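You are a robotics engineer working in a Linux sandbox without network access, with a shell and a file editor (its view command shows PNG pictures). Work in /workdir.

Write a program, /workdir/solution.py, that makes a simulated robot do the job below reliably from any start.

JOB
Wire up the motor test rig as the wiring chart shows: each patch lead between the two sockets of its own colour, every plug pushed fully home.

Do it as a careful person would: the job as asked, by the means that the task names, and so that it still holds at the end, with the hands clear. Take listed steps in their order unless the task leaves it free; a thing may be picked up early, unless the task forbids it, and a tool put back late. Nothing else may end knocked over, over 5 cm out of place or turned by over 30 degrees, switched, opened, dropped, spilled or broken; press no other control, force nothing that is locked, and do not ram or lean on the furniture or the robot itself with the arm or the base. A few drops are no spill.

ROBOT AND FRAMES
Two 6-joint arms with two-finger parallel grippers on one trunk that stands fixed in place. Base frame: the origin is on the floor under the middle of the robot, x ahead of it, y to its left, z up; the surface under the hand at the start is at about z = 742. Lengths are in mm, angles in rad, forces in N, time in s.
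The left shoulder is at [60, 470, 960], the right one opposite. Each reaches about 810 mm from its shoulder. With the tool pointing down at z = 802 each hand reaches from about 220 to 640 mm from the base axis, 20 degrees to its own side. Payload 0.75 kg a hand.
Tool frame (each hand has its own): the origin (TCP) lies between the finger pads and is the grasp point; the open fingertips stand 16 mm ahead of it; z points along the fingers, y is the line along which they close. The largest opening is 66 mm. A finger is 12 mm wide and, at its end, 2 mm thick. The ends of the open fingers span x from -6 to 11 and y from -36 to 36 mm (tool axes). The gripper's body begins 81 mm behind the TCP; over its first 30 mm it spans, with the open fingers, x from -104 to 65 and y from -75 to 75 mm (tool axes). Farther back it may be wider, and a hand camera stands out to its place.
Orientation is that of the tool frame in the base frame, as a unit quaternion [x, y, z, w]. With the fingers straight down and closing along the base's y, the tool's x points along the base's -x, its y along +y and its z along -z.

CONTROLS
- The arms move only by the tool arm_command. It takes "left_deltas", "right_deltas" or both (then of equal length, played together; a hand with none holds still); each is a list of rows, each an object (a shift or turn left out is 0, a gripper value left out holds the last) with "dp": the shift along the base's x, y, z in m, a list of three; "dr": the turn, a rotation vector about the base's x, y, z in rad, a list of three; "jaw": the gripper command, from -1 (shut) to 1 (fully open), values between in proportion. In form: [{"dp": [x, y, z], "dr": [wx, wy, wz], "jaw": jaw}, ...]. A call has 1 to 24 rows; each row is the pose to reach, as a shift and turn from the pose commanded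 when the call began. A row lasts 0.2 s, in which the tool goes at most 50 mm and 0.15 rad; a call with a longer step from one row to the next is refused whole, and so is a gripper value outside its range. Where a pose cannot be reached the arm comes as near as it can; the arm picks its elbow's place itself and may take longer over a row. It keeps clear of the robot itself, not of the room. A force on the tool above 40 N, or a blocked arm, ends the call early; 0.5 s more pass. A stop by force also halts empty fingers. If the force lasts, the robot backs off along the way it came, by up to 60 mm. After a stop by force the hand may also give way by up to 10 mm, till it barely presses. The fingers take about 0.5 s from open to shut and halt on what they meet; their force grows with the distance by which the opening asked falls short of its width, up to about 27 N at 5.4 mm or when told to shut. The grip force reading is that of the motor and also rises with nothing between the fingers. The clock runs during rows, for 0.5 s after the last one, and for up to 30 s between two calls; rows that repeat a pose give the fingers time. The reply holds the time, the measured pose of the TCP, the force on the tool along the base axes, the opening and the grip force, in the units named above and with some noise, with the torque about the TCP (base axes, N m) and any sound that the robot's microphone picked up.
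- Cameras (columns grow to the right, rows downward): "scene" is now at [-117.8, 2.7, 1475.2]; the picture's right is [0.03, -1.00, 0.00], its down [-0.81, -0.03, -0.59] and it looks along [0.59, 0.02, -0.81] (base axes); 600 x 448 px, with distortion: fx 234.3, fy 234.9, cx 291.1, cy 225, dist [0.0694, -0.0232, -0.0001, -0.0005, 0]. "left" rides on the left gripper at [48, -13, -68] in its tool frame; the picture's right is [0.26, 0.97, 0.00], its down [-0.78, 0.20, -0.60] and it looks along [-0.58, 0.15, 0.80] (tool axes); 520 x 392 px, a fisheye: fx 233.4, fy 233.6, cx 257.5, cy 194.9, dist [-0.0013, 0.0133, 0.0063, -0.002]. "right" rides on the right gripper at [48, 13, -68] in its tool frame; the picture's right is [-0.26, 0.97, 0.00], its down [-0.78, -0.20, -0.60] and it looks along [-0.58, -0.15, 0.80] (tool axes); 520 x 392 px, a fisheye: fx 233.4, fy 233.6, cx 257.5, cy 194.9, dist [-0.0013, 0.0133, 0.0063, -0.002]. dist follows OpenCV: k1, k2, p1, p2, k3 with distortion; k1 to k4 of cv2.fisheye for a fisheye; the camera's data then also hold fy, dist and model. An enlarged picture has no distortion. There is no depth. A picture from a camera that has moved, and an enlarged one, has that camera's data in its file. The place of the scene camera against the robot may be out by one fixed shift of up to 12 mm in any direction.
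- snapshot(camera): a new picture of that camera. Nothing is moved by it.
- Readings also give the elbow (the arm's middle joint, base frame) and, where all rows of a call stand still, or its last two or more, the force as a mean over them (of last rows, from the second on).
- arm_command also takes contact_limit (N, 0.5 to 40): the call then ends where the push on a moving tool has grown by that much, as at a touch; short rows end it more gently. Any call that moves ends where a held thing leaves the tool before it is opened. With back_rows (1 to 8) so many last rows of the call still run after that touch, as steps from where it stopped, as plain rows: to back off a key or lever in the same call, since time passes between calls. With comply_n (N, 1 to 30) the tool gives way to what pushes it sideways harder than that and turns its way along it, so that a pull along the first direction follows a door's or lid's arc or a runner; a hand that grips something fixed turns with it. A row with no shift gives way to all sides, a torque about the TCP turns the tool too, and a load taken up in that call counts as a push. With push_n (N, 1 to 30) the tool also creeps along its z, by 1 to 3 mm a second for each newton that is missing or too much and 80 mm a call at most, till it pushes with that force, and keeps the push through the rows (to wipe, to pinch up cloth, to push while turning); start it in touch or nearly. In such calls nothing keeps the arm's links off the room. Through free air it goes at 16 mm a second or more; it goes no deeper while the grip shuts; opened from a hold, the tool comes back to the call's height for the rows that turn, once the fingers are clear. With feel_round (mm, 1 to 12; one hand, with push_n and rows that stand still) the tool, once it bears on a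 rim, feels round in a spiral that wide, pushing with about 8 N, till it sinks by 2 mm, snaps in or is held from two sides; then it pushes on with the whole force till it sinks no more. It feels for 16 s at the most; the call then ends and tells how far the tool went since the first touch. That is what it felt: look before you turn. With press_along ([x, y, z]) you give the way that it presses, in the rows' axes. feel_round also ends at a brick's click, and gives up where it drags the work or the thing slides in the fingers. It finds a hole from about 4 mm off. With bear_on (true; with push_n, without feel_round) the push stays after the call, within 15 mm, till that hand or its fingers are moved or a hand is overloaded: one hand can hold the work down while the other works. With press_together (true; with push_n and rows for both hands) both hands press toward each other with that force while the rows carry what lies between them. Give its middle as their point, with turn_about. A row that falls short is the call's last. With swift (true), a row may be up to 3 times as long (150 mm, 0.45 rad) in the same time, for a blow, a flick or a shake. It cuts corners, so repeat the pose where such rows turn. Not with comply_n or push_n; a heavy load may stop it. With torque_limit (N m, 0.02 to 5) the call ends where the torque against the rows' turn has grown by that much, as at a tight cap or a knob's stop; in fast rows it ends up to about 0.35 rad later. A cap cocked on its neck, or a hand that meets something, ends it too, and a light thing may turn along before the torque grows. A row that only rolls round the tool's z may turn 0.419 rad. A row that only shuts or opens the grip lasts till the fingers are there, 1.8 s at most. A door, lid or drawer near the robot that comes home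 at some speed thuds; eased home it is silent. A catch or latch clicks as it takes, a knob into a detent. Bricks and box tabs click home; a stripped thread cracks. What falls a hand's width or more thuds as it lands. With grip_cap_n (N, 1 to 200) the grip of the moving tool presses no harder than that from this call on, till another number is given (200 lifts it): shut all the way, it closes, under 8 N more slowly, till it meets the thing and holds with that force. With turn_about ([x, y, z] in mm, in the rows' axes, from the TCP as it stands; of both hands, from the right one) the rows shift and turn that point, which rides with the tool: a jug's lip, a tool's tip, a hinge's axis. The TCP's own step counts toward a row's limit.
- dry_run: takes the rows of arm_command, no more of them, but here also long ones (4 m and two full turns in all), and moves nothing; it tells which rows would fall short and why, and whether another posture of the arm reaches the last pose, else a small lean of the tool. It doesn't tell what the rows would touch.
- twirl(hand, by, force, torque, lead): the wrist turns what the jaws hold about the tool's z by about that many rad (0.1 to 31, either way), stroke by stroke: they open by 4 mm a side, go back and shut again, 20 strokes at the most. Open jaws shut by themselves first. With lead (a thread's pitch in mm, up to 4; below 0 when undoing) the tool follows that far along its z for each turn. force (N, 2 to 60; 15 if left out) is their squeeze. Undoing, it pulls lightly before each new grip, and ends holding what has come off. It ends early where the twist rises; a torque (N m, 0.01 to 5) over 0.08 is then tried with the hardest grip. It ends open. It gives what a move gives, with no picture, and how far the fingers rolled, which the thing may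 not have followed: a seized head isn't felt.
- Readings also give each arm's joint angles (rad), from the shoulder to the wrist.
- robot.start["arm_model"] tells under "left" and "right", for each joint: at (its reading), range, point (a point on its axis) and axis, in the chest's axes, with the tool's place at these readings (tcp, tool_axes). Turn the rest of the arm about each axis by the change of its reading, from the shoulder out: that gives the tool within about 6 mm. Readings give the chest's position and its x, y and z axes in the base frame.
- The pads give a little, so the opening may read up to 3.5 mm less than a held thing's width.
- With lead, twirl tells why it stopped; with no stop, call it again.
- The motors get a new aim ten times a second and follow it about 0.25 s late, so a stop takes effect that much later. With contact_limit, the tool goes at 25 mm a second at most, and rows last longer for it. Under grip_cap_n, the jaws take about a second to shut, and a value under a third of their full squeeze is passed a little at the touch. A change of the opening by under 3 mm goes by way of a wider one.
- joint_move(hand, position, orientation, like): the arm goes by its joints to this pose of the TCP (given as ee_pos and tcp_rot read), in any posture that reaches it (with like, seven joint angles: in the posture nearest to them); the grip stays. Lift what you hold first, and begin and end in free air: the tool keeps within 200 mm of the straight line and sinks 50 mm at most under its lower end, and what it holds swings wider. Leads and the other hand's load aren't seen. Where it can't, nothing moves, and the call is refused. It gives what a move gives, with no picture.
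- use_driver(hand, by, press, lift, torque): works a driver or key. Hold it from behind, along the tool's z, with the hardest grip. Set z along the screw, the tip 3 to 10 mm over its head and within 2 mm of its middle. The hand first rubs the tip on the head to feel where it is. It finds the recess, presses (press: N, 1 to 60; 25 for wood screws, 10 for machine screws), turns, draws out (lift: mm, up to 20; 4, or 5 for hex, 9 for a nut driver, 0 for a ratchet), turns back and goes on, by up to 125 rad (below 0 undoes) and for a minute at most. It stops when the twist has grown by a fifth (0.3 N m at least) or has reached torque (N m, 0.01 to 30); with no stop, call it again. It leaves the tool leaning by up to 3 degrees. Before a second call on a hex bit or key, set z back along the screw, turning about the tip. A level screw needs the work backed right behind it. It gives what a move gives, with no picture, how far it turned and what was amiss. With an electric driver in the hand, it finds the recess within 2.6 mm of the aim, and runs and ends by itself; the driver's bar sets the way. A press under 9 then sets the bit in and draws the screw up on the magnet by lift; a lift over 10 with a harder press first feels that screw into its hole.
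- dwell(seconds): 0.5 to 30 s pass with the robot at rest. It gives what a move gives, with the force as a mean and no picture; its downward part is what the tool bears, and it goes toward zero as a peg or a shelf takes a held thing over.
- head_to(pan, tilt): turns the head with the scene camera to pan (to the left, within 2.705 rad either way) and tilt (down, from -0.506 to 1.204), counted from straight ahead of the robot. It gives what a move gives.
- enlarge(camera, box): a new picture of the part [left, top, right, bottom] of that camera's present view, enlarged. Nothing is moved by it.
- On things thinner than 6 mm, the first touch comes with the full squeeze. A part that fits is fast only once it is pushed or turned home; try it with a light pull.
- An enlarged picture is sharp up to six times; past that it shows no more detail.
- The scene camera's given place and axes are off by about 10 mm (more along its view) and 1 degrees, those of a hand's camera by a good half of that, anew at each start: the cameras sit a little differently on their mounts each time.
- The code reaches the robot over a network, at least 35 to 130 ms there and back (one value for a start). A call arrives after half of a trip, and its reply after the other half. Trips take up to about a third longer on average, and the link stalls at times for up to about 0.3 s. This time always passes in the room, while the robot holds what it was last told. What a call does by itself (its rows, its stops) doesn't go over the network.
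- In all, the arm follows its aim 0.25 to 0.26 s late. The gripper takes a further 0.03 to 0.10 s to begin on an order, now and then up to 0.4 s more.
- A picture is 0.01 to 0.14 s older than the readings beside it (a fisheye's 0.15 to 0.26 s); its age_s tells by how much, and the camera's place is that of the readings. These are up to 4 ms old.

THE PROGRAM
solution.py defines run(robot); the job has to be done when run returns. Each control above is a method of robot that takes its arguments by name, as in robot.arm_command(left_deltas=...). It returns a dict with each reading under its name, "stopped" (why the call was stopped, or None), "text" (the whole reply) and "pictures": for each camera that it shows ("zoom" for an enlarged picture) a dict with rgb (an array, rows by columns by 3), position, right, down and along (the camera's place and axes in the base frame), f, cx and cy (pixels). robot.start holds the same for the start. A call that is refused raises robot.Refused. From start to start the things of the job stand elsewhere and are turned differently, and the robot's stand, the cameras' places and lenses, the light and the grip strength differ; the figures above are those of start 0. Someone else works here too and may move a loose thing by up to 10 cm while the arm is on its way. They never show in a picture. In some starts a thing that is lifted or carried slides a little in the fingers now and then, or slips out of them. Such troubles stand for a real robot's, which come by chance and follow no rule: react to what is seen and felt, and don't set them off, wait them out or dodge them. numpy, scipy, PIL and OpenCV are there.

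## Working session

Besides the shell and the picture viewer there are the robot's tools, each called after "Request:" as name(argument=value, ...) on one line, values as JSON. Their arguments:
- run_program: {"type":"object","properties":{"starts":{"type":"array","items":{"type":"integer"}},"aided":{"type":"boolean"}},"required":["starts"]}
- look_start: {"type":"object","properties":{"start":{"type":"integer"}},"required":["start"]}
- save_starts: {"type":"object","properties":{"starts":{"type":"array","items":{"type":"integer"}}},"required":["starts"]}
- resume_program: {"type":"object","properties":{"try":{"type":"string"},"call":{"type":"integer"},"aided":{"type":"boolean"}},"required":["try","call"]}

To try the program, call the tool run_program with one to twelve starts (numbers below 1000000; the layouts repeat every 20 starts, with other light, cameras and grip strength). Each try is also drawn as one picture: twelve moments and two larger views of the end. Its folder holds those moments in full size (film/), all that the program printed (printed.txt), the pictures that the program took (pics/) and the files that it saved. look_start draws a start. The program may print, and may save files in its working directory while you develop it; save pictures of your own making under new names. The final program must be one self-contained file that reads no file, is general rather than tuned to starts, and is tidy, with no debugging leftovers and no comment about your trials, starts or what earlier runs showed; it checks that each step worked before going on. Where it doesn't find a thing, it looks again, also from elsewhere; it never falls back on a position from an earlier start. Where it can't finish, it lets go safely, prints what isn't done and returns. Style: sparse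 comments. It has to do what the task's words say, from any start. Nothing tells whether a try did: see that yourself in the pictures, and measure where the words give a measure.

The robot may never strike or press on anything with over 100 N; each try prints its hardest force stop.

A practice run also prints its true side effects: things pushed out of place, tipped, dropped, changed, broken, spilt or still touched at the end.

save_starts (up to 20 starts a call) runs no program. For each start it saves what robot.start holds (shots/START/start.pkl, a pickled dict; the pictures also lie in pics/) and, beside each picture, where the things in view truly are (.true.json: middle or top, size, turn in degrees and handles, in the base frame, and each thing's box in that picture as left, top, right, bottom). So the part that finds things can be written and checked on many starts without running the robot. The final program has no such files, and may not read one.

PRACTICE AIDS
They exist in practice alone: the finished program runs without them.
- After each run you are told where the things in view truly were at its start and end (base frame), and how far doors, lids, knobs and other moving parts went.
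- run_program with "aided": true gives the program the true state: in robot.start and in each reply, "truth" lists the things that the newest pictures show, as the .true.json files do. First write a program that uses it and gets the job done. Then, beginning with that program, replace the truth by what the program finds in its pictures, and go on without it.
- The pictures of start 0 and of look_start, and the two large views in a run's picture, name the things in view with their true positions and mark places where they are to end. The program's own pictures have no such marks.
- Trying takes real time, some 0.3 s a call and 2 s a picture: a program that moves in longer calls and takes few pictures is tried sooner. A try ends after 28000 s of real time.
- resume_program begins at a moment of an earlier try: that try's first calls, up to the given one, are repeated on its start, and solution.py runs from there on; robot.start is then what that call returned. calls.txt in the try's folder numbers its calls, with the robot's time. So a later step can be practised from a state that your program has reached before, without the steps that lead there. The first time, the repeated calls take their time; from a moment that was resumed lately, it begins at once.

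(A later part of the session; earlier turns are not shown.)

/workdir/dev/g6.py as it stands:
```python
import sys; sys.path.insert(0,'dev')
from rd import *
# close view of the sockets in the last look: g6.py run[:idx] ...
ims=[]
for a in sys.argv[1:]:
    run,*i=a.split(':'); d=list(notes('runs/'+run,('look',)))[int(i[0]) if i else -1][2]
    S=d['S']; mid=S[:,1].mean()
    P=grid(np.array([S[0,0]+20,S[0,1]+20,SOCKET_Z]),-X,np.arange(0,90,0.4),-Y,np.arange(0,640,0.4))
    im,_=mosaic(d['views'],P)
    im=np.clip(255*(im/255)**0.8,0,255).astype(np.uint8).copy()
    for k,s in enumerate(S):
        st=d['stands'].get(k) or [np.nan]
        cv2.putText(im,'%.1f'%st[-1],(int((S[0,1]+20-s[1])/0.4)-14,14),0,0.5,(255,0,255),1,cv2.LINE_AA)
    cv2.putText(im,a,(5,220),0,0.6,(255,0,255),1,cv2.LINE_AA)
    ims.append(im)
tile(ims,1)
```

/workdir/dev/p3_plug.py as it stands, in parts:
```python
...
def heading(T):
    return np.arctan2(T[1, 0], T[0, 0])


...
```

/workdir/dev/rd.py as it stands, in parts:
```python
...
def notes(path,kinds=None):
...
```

```bash
cd /workdir && python3 dev/f2.py runs/018_start48; python3 dev/g6.py 018_start38 018_start39 018_start40 018_start41 018_start42 018_start43 018_start45 018_start46 018_start47 018_start48 018_start49 018_start50
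```

```text
runs/018_start48 25 steps, 11 clean
   56.6 == tug yellow 0 [ 346. -109.] [-120. 50.] right 30 plug [ 455. -100.] to [333. -84.] tz2.4 [tug grip 1.6 tip z 2.3] [tugged 1.4 [-119.04 50.79 8.71] [ ]
   212.5 green L8 t30 c10.7 (444 161 24) hv0.93 tz1.1 [no seat] [put down (array([330. , 3.41]), np]
   242.2 green R8 t22 c1.0 (326 27 56) hv0.94 tz0.9 |0.81 OK18 [no tug red 1]
   282.1 red R5 t30 c1.0 (382 13 77) hv0.81 [HELD BACK [ -6.11 -4.69 -11.96] Tr] tz10.0 [no tug red 1]
   302.8 red R5 t30 c2.3 (400 27 75) hv0.97 tz1.5 |0.93 OK17 [no tug red 1]
   420.0 == tug black 4 [433. 141.] [-130. 0.] left 30 plug [507. 223.] to [409. 174.] tz0.4 [tug grip 0.0 tip z 0.3] [tugged 0.0 [ 1.01 -3.6 0.32] [-2.3]
   439.8 == tug black 5 [419. 135.] [-100. 0.] left 30 plug [507. 223.] to [434. 181.] tz0.4 [tug grip 0.0 tip z 0.5] [tugged 0.0 [-0.15 -0.85 0.46] [-2.]
   459.9 == tug black 6 [436. 115.] [-130. 0.] left 30 plug [505. 220.] to [421. 165.] tz0.4 [tug grip 1.4 tip z 0.4] [tugged 1.4 [-126.55 1.84 5.14] [ 3]
   564.5 yellow R3 t30 c10.6 (430 -150 -2) hv0.92 tz1.5 GAP10.5 [no seat] [put down (array([330. , 23.41]), n]
   735.7 purple R17 t15 c1.2 (387 -416 -62) hv0.93 tz0.6 |0.90 OK17 [no tug orange 1]
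   770.4 orange R12 t22 c1.4 (377 -135 -88) hv0.92 tz0.6 |0.87 OK18 [no tug orange 4]
   808.9 brown R11 t30 c2.2 (413 -486 32) hv0.97 tz0.8 |0.86 OK14 [no tug orange 5]
   843.7 == tug brown 1 [ 417. -437.] [-120. 50.] right 30 plug [ 431. -480.] to [ 338. -408.] tz0.7 [tug grip 1.6 tip z 0.7] [tugged 1.6 [-120.3 50.22 8.17] [ 2] [no tug orange 6]
   875.2 brown R16 t15 c1.7 (311 -427 -100) hv0.92 tz1.1 GAP10.5 |0.88 OK17 [no tug orange 7] [no tug orange 8] [no tug orange 9] [no tug orange 10] [no tug orange 11] [no tug orange 12] [no tug orange 13] [no tug orange 14] [no tug orange 15] [no tug orange 16] [no tug orange 17]
```

View /workdir/view/b.png

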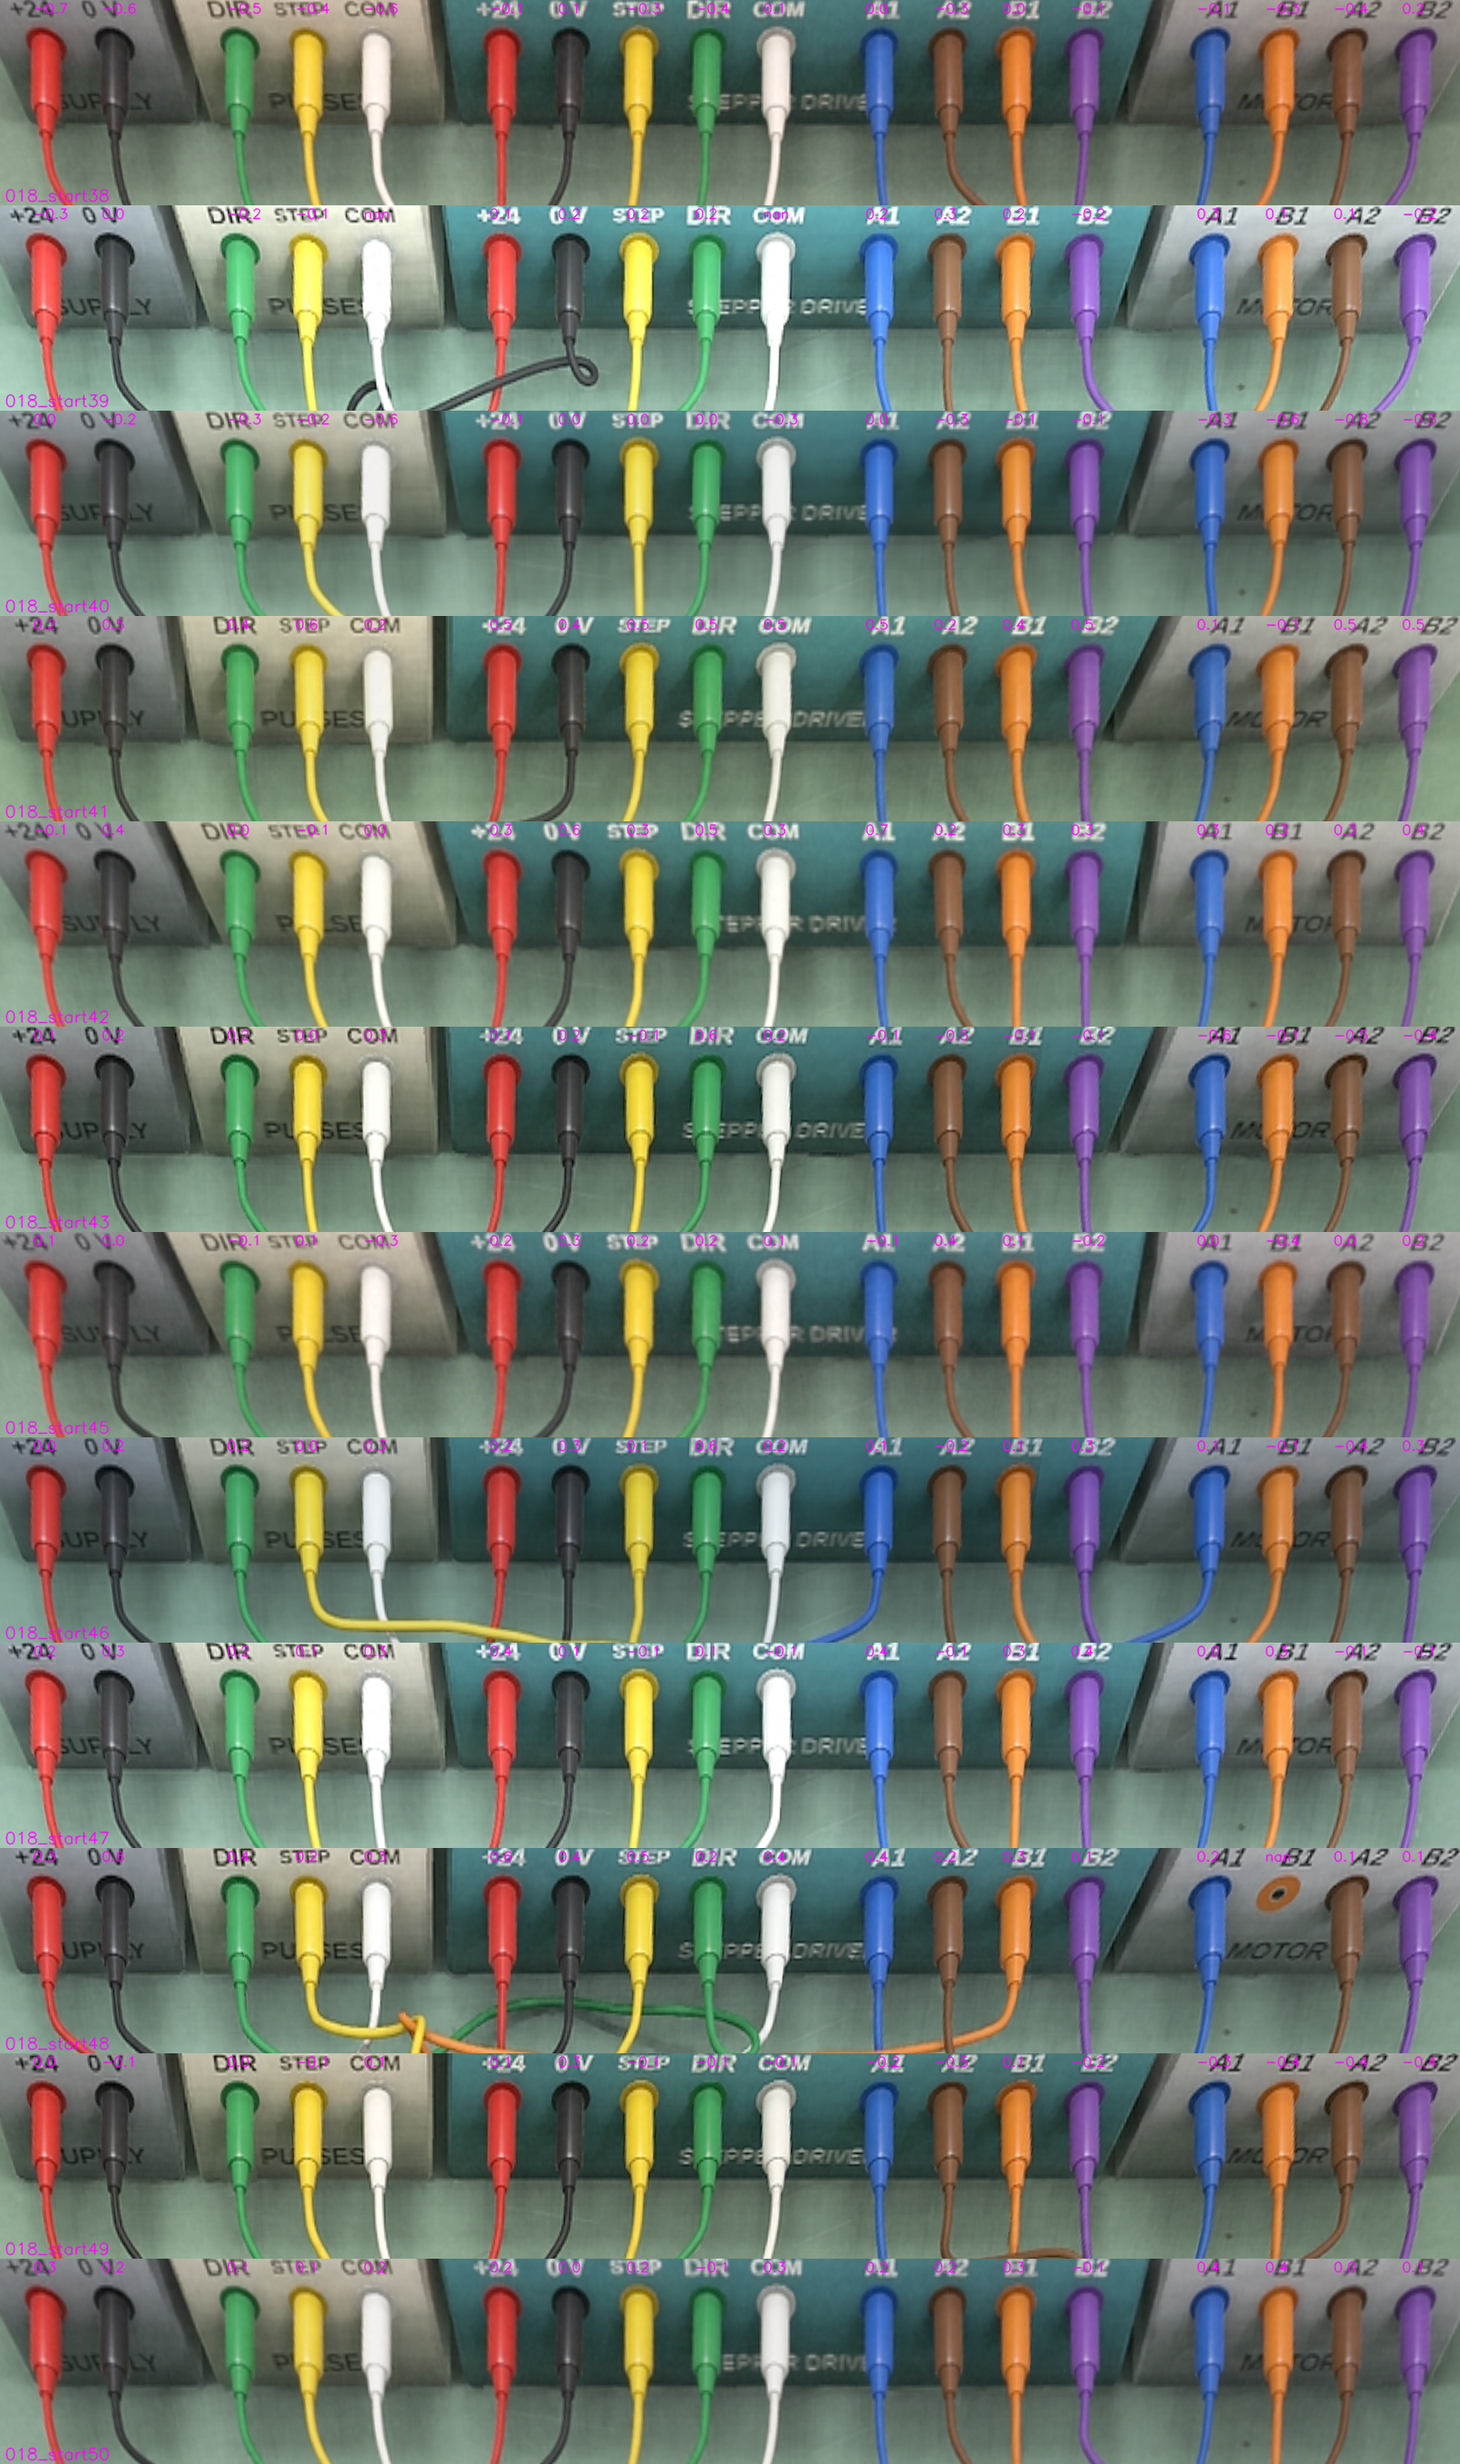

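```bash
cd /workdir && cat dev/v2.py; python3 dev/f2.py -a runs/018_start48; python3 dev/v2.py runs/018_start48 0 12 13 14 15 16 17 18 19 20 21 22
```

```text
import sys; sys.path.insert(0,'dev')
from rd import *
# top views of looks: v2.py run idx...
L=list(notes(sys.argv[1],('look',)))
ims=[]
for i in map(int,sys.argv[2:]):
    k,t,d=L[i]
    mid=d['S'][:,1].mean()
    P=grid(np.array([560,mid+420,LYING_Z+10]),-X,np.arange(0,330,1.0),-Y,np.arange(0,800,1.0))
    im,_=mosaic(d['views'],P)
    im=np.clip(255*(im/255)**0.8,0,255).astype(np.uint8).copy()
    cv2.putText(im,'%d t=%.0f home %d'%(i,t,len(d['home'])),(5,322),0,0.6,(255,0,255),1,cv2.LINE_AA)
    ims.append(im)
print(len(L))
tile(ims,2)
runs/018_start48 25 steps, 11 clean
   56.6 == tug yellow 0 [ 346. -109.] [-120. 50.] right 30 plug [ 455. -100.] to [333. -84.] tz2.4 [tug grip 1.6 tip z 2.3] [tugged 1.4 [-119.04 50.79 8.71] [ ]
   97.6 white L4 t30 c0.6 (462 7 -16) hv0.81 tz3.1 dr0.80 x+2 z-0 p-5 |0.91 OK15
   135.8 white R9 t30 c0.3 (486 -44 -6) hv0.83 tz1.5 |0.93 OK16
   175.7 green L2 t30 c0.8 (448 117 8) hv0.95 tz0.7 |0.95 NOSOCK OK16
   212.5 green L8 t30 c10.7 (444 161 24) hv0.93 tz1.1 [no seat] [put down (array([330. , 3.41]), np]
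   242.2 green R8 t22 c1.0 (326 27 56) hv0.94 tz0.9 |0.81 OK18 [no tug red 1]
   282.1 red R5 t30 c1.0 (382 13 77) hv0.81 [HELD BACK [ -6.11 -4.69 -11.96] Tr] tz10.0 [no tug red 1]
   302.8 red R5 t30 c2.3 (400 27 75) hv0.97 tz1.5 |0.93 OK17 [no tug red 1]
   344.1 red L0 t8 c4.4 (386 11 70) hv0.90 tz-0.5 dr0.84 x+0 z+0 p+4 |0.86 OK17
   383.1 black L1 t30 c1.1 (524 295 38) hv0.92 tz1.2 dr0.95 x+0 z-0 p-4 |0.72 OK15
   420.0 == tug black 4 [433. 141.] [-130. 0.] left 30 plug [507. 223.] to [409. 174.] tz0.4 [tug grip 0.0 tip z 0.3] [tugged 0.0 [ 1.01 -3.6 0.32] [-2.3]
   439.8 == tug black 5 [419. 135.] [-100. 0.] left 30 plug [507. 223.] to [434. 181.] tz0.4 [tug grip 0.0 tip z 0.5] [tugged 0.0 [-0.15 -0.85 0.46] [-2.]
   459.9 == tug black 6 [436. 115.] [-130. 0.] left 30 plug [505. 220.] to [421. 165.] tz0.4 [tug grip 1.4 tip z 0.4] [tugged 1.4 [-126.55 1.84 5.14] [ 3]
   488.9 black L6 t30 c3.1 (429 187 57) hv0.80 tz0.2 |0.91 OK17
   527.0 yellow R7 t30 c0.9 (386 -101 -11) hv0.95 tz1.7 |0.95 OK17
   564.5 yellow R3 t30 c10.6 (430 -150 -2) hv0.92 tz1.5 GAP10.5 [no seat] [put down (array([330. , 23.41]), n]
   592.8 yellow L3 t15 c2.9 (340 2 64) hv0.85 tz1.1 dr0.79 x-3 z+0 p+10 |0.98 OK17
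   632.3 blue R10 t30 c0.7 (442 -279 -7) hv0.93 tz1.5 |0.96 OK17
   666.4 blue R14 t15 c0.9 (438 -320 -45) hv0.98 tz0.3 |0.88 OK17
   700.3 purple R13 t30 c1.0 (403 -379 -26) hv0.90 tz1.5 |0.95 OK18
   735.7 purple R17 t15 c1.2 (387 -416 -62) hv0.93 tz0.6 |0.90 OK17 [no tug orange 1]
   770.4 orange R12 t22 c1.4 (377 -135 -88) hv0.92 tz0.6 |0.87 OK18 [no tug orange 4]
   808.9 brown R11 t30 c2.2 (413 -486 32) hv0.97 tz0.8 |0.86 OK14 [no tug orange 5]
   843.7 == tug brown 1 [ 417. -437.] [-120. 50.] right 30 plug [ 431. -480.] to [ 338. -408.] tz0.7 [tug grip 1.6 tip z 0.7] [tugged 1.6 [-120.3 50.22 8.17] [ 2] [no tug orange 6]
   875.2 brown R16 t15 c1.7 (311 -427 -100) hv0.92 tz1.1 GAP10.5 |0.88 OK17 [no tug orange 7] [no tug orange 8] [no tug orange 9] [no tug orange 10] [no tug orange 11] [no tug orange 12] [no tug orange 13] [no tug orange 14] [no tug orange 15] [no tug orange 16] [no tug orange 17]
36
```

View /workdir/view/b.png

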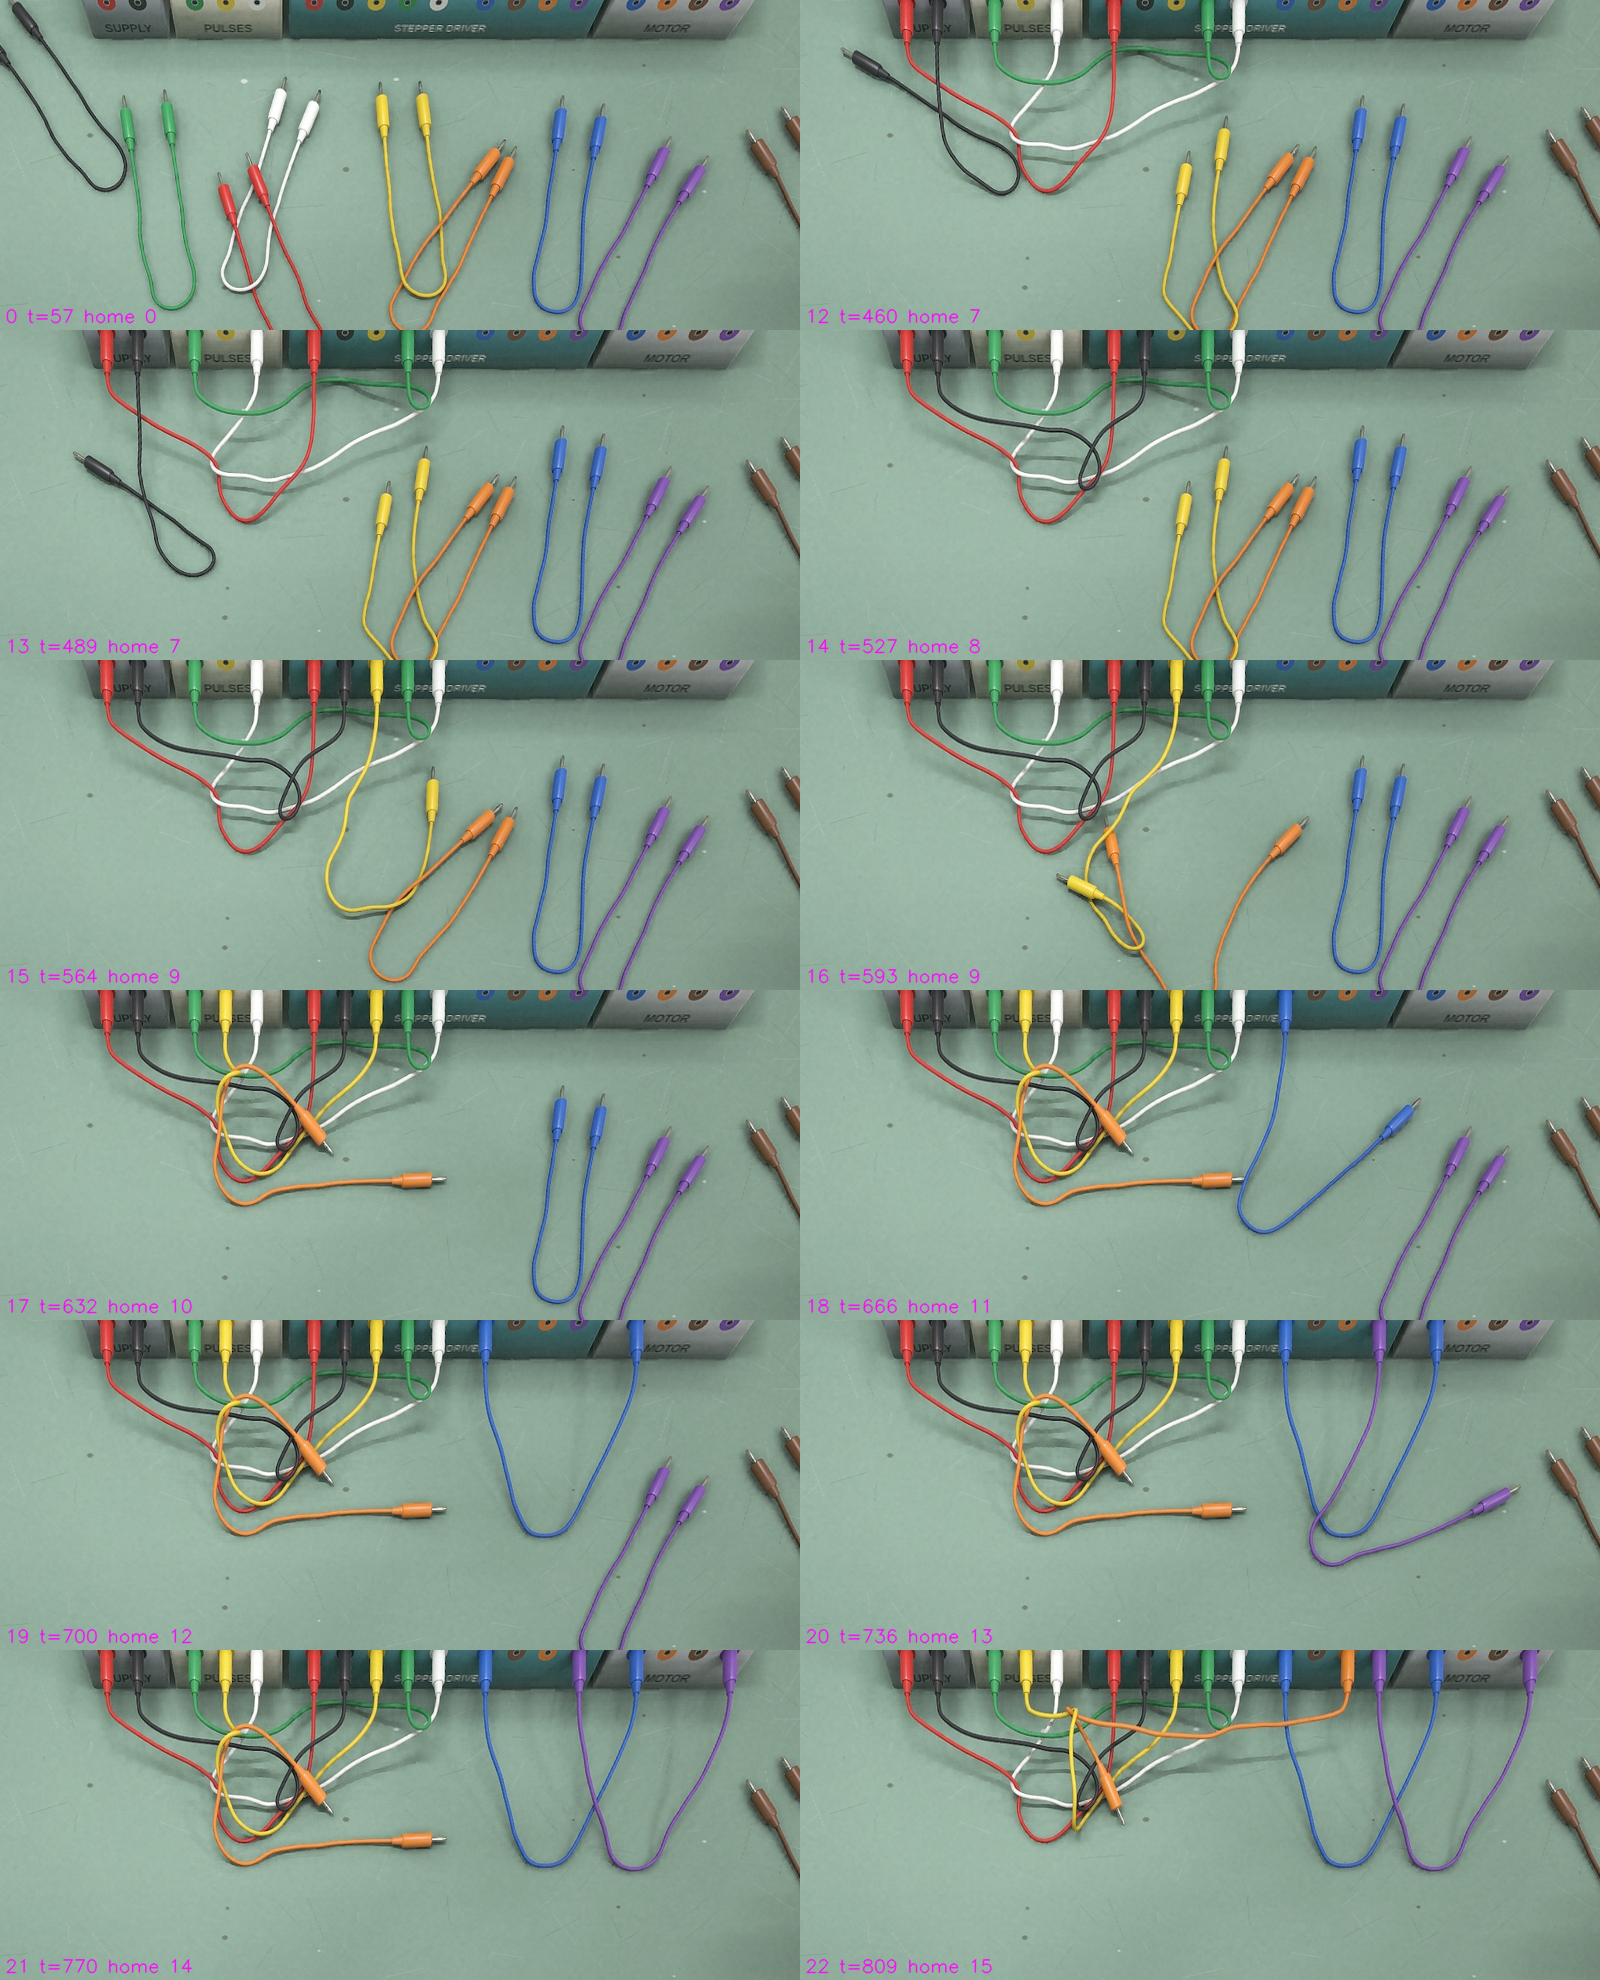

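```bash
cd /workdir && grep -n -A400 "^ 73[0-9]" runs/018_start48/log.txt | grep -v "press\|settle\|stands" | cut -c1-200 | sed -n 1,90p; python3 - <<'EOF'
import sys; sys.path.insert(0,'dev')
from rd import *
L=list(notes('runs/018_start48',('look',)))
for i in (17,21,22,30):
    print(i,[(p[:3,3].round(),round(np.degrees(heading(p)))) for p in L[i][2]['loose']['orange']])
EOF
cat dev/g10.py dev/fake.py
```

```text
303: 735.7 order ['purple', 'orange', 'brown']
304: 735.7 == way purple cost 1.2 [ 386.89 -415.82] -62 to 17 -429.0 right 15
305- 742.4 hover purple share 0.93 h 1.9 shift [ 0.6  -1.71  1.93] [ 2.35  1.26 -0.2 ] q [ 0.36  0.22  2.28 -0.39  0.66  1.79]
306- 742.4   room [7.46 0.   5.   3.  ]
308- 746.1 down miss [1.39 0.01 0.63] tip z 0.6 [-4.5  0.3  6.8]
309- 748.0 shut 9.9 [ 2.42 -1.11  1.14] [-3.29 -0.68  2.07]
310- 749.0 drawn share 0.84 [-0.52  0.14  0.24] [-0.    2.02 -0.64] q [ 0.4   0.36  2.27 -0.5   0.56  1.98]
311- 749.0 overlaid 0.00
312- 754.2 held share 0.90 [ 0.78 -0.22 -0.8 ] [ 0.   -1.26 -0.24] q [ 0.11  0.34  2.12 -0.02  0.38  0.17]
313- 754.2 socket [ 0.    0.66 -0.67] [0.84 0.53]
314- 758.3 entry [-4.33 -0.52 -1.15]
319- 770.4 order ['orange', 'brown']
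320- 770.4 no tug orange 1
321- 770.4 == way orange cost 1.4 [ 377.22 -134.66] -88 to 12 -254.0 right 22
322- 779.2 hover orange share 0.92 h -0.9 shift [ 0.66 -3.1  -0.9 ] [ 0.07  0.   -0.26] q [ 0.95  0.81  1.23 -0.18  1.43  2.54]
323- 779.2   room [18.68  0.    5.    5.  ]
325- 782.5 down miss [ 0.28 -0.33  0.59] tip z 0.6 [-1.1  2.9  9.4]
326- 784.5 shut 9.9 [-1.88 -0.36  0.66] [-0.47  3.09  7.72]
327- 785.5 drawn share 0.79 [-0.27  0.13  0.64] [-0.04  1.04 -0.39] q [ 0.95  0.9   1.2  -0.18  1.38  2.56]
328- 785.5 overlaid 0.00
329- 792.3 held share 0.87 [ 1.36 -0.3  -0.93] [-0.   -1.39 -0.25] q [ 0.59  0.46  1.96 -0.48  0.45  1.03]
330- 792.3 socket [0.   0.04 0.12] [0.9  0.75]
331- 796.3 entry [-4.36 -0.57  0.23]
336- 808.9 order ['orange', 'brown']
337- 808.9 no tug orange 4
338- 808.9 == way brown cost 2.2 [ 412.63 -486.33] 32 to 11 -224.0 right 30
339- 814.8 hover brown share 0.97 h -0.4 shift [ 0.64  0.33 -0.49] [-0.14  0.23  1.03] q [-0.39  0.18  2.5   1.36  0.45 -2.17]
340- 814.8   room [6.79 0.   5.   5.  ]
342- 818.5 down miss [ 0.09 -0.51  0.74] tip z 0.8 [-11.6  -0.8  16.7]
343- 820.5 shut 9.9 [0.25 0.69 0.92] [-4.28 -0.69  6.14]
344- 821.4 drawn share 0.88 [-0.43  0.08  0.38] [ 0.    1.43 -0.52] q [-0.41  0.35  2.5   1.7   0.44 -2.59]
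345- 821.4 overlaid 0.01
346- 826.9 held share 0.86 [-1.34  0.16  0.5 ] [-0.    0.88 -0.24] q [ 0.7   0.49  1.96 -0.9   0.44  1.52]
347- 826.9 socket [ 0.   -0.07 -0.02] [0.82 0.56]
348- 831.0 entry [-5.17 -0.21 -0.89]
353- 843.7 order ['orange', 'brown']
354- 843.7 no tug orange 5
355- 843.7 == tug brown 1 [ 417. -437.] [-120.   50.] right 30 plug [ 431. -480.] to [ 338. -408.]
357- 856.5 down miss [0.25 0.14 0.71] tip z 0.7 [-1.6 -2.1  7.5]
358- 858.5 tug grip 1.6 tip z 0.7
359- 866.4 tugged 1.6 [-120.3    50.22    8.17] [ 2.7 -1.3 -3.2]
361- 875.2 order ['orange', 'brown']
362- 875.2 no tug orange 6
363- 875.2 == way brown cost 1.7 [ 310.81 -426.51] -100 to 16 -399.0 right 15
364- 884.1 hover brown share 0.92 h 0.7 shift [ 0.32 -3.48  0.7 ] [ 0.04 -0.01  0.13] q [ 0.39  0.15  2.39 -0.25  0.78  2.38]
365- 884.1   room [7.11 0.   5.   5.  ]
367- 887.7 down miss [-0.12 -0.21  1.14] tip z 1.1 [-0.1  2.3 16.3]
368- 889.7 shut 10.5 [-1.42 -0.63  1.24] [-0.12  2.82  7.63]
369- 890.6 drawn share 0.86 [-0.06  0.15  0.72] [ 0.    1.68 -0.26] q [ 0.43  0.31  2.37 -0.31  0.65  2.5 ]
370- 890.6 overlaid 0.02
371- 897.7 held share 0.88 [ 0.86 -0.26 -1.1 ] [-0.   -1.76 -0.51] q [ 0.2   0.35  2.11 -0.1   0.41  0.34]
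372- 897.7 socket [ 0.    0.45 -0.49] [0.85 0.32]
373- 901.4 entry [-3.14 -0.19 -0.56]
378- 913.6 order ['orange']
379- 913.6 no tug orange 7
381- 913.6 order ['orange']
382- 913.6 no tug orange 8
384- 913.6 order ['orange']
385- 913.6 no tug orange 9
387- 913.6 order ['orange']
388- 913.6 no tug orange 10
390- 913.6 order ['orange']
391- 913.6 no tug orange 11
393- 913.6 order ['orange']
394- 913.6 no tug orange 12
396- 913.6 order ['orange']
397- 913.6 no tug orange 13
399- 913.6 order ['orange']
400- 913.6 no tug orange 14
402- 913.6 order ['orange']
403- 913.6 no tug orange 15
405- 913.6 order ['orange']
406- 913.6 no tug orange 16
408- 913.6 order ['orange']
409- 913.6 no tug orange 17
17 [(array([ 377., -135.,  748.]), -88), (array([430., -29., 748.]), -142)]
21 [(array([ 377., -135.,  748.]), -88), (array([430., -29., 748.]), -142)]
22 [(array([426., -27., 748.]), -157)]
30 [(array([426., -26., 748.]), -159)]
import sys; sys.path.insert(0,'dev')
from fake import *
DBG['log']=open('/dev/null','w')
# what step() would do at each look; tugs are drawn
ims=[]
for run in sys.argv[1:]:
    L=list(notes('runs/'+run,('look',)))
    for i,(_,t,d) in enumerate(L):
        if len(d['home'])==18: continue
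        j=job_at(d); b=j.bench; b.look(); out=[]
        def tug(c,p,need):
            plan=j.plan_tug(c,p,need)
            out.append('%s %s %d'%('tug' if plan else 'notug',c,need))
            if plan and need:
                mid=b.middle; arm,pl,tilt,pull,rest=plan
                P=grid(np.array([540,p[1,3]+200,LYING_Z]),-X,np.arange(0,320,1.0),-Y,np.arange(0,400,1.0))
                im=np.clip(255*(mosaic(d['views'],P)[0]/255)**0.8,0,255).astype(np.uint8).copy()
                px=lambda q:(int(p[1,3]+200-q[1]),int(540-q[0]))
                cv2.circle(im,px(pl[:2,3]),7,(255,0,255),2); cv2.line(im,px(pl[:2,3]),px(pl[:2,3]+pull[:2]),(255,0,255),2)
                cv2.arrowedLine(im,px(apply(rest,-25*X)),px(apply(rest,30*X)),(0,0,0),2)
                cv2.putText(im,'%s:%d %s %d'%(run[-2:],i,c,need),(5,312),0,0.6,(255,255,255),1,cv2.LINE_AA); ims.append(im)
            return bool(plan)
        j.tug=tug; j.fetch=lambda w: out.append('fetch %s'%SOCKETS[w.k][0]); j.search=lambda c: out.append('search '+c); j.secure=lambda l: False
        j.step()
        if len(out)>1 or 'fetch' not in out[0]: print(run,i,out)
tile(ims[:20],4)
import sys,time; sys.path.insert(0,'dev')
from rd import *
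class R:
    start=pickle.load(open('shots/0/start.pkl','rb'))
def job_at(d,views=None):
    j=Job(R()); b=j.bench
    b.S=d['S']; b.face,b.middle=b.S[0,0],b.S[:,1].mean(); b.eye=d['views'][0].T
    b.filled=set(d['home']); b.pushed=set(b.filled)
    b.scene_views=lambda: d['views']
    return j
```

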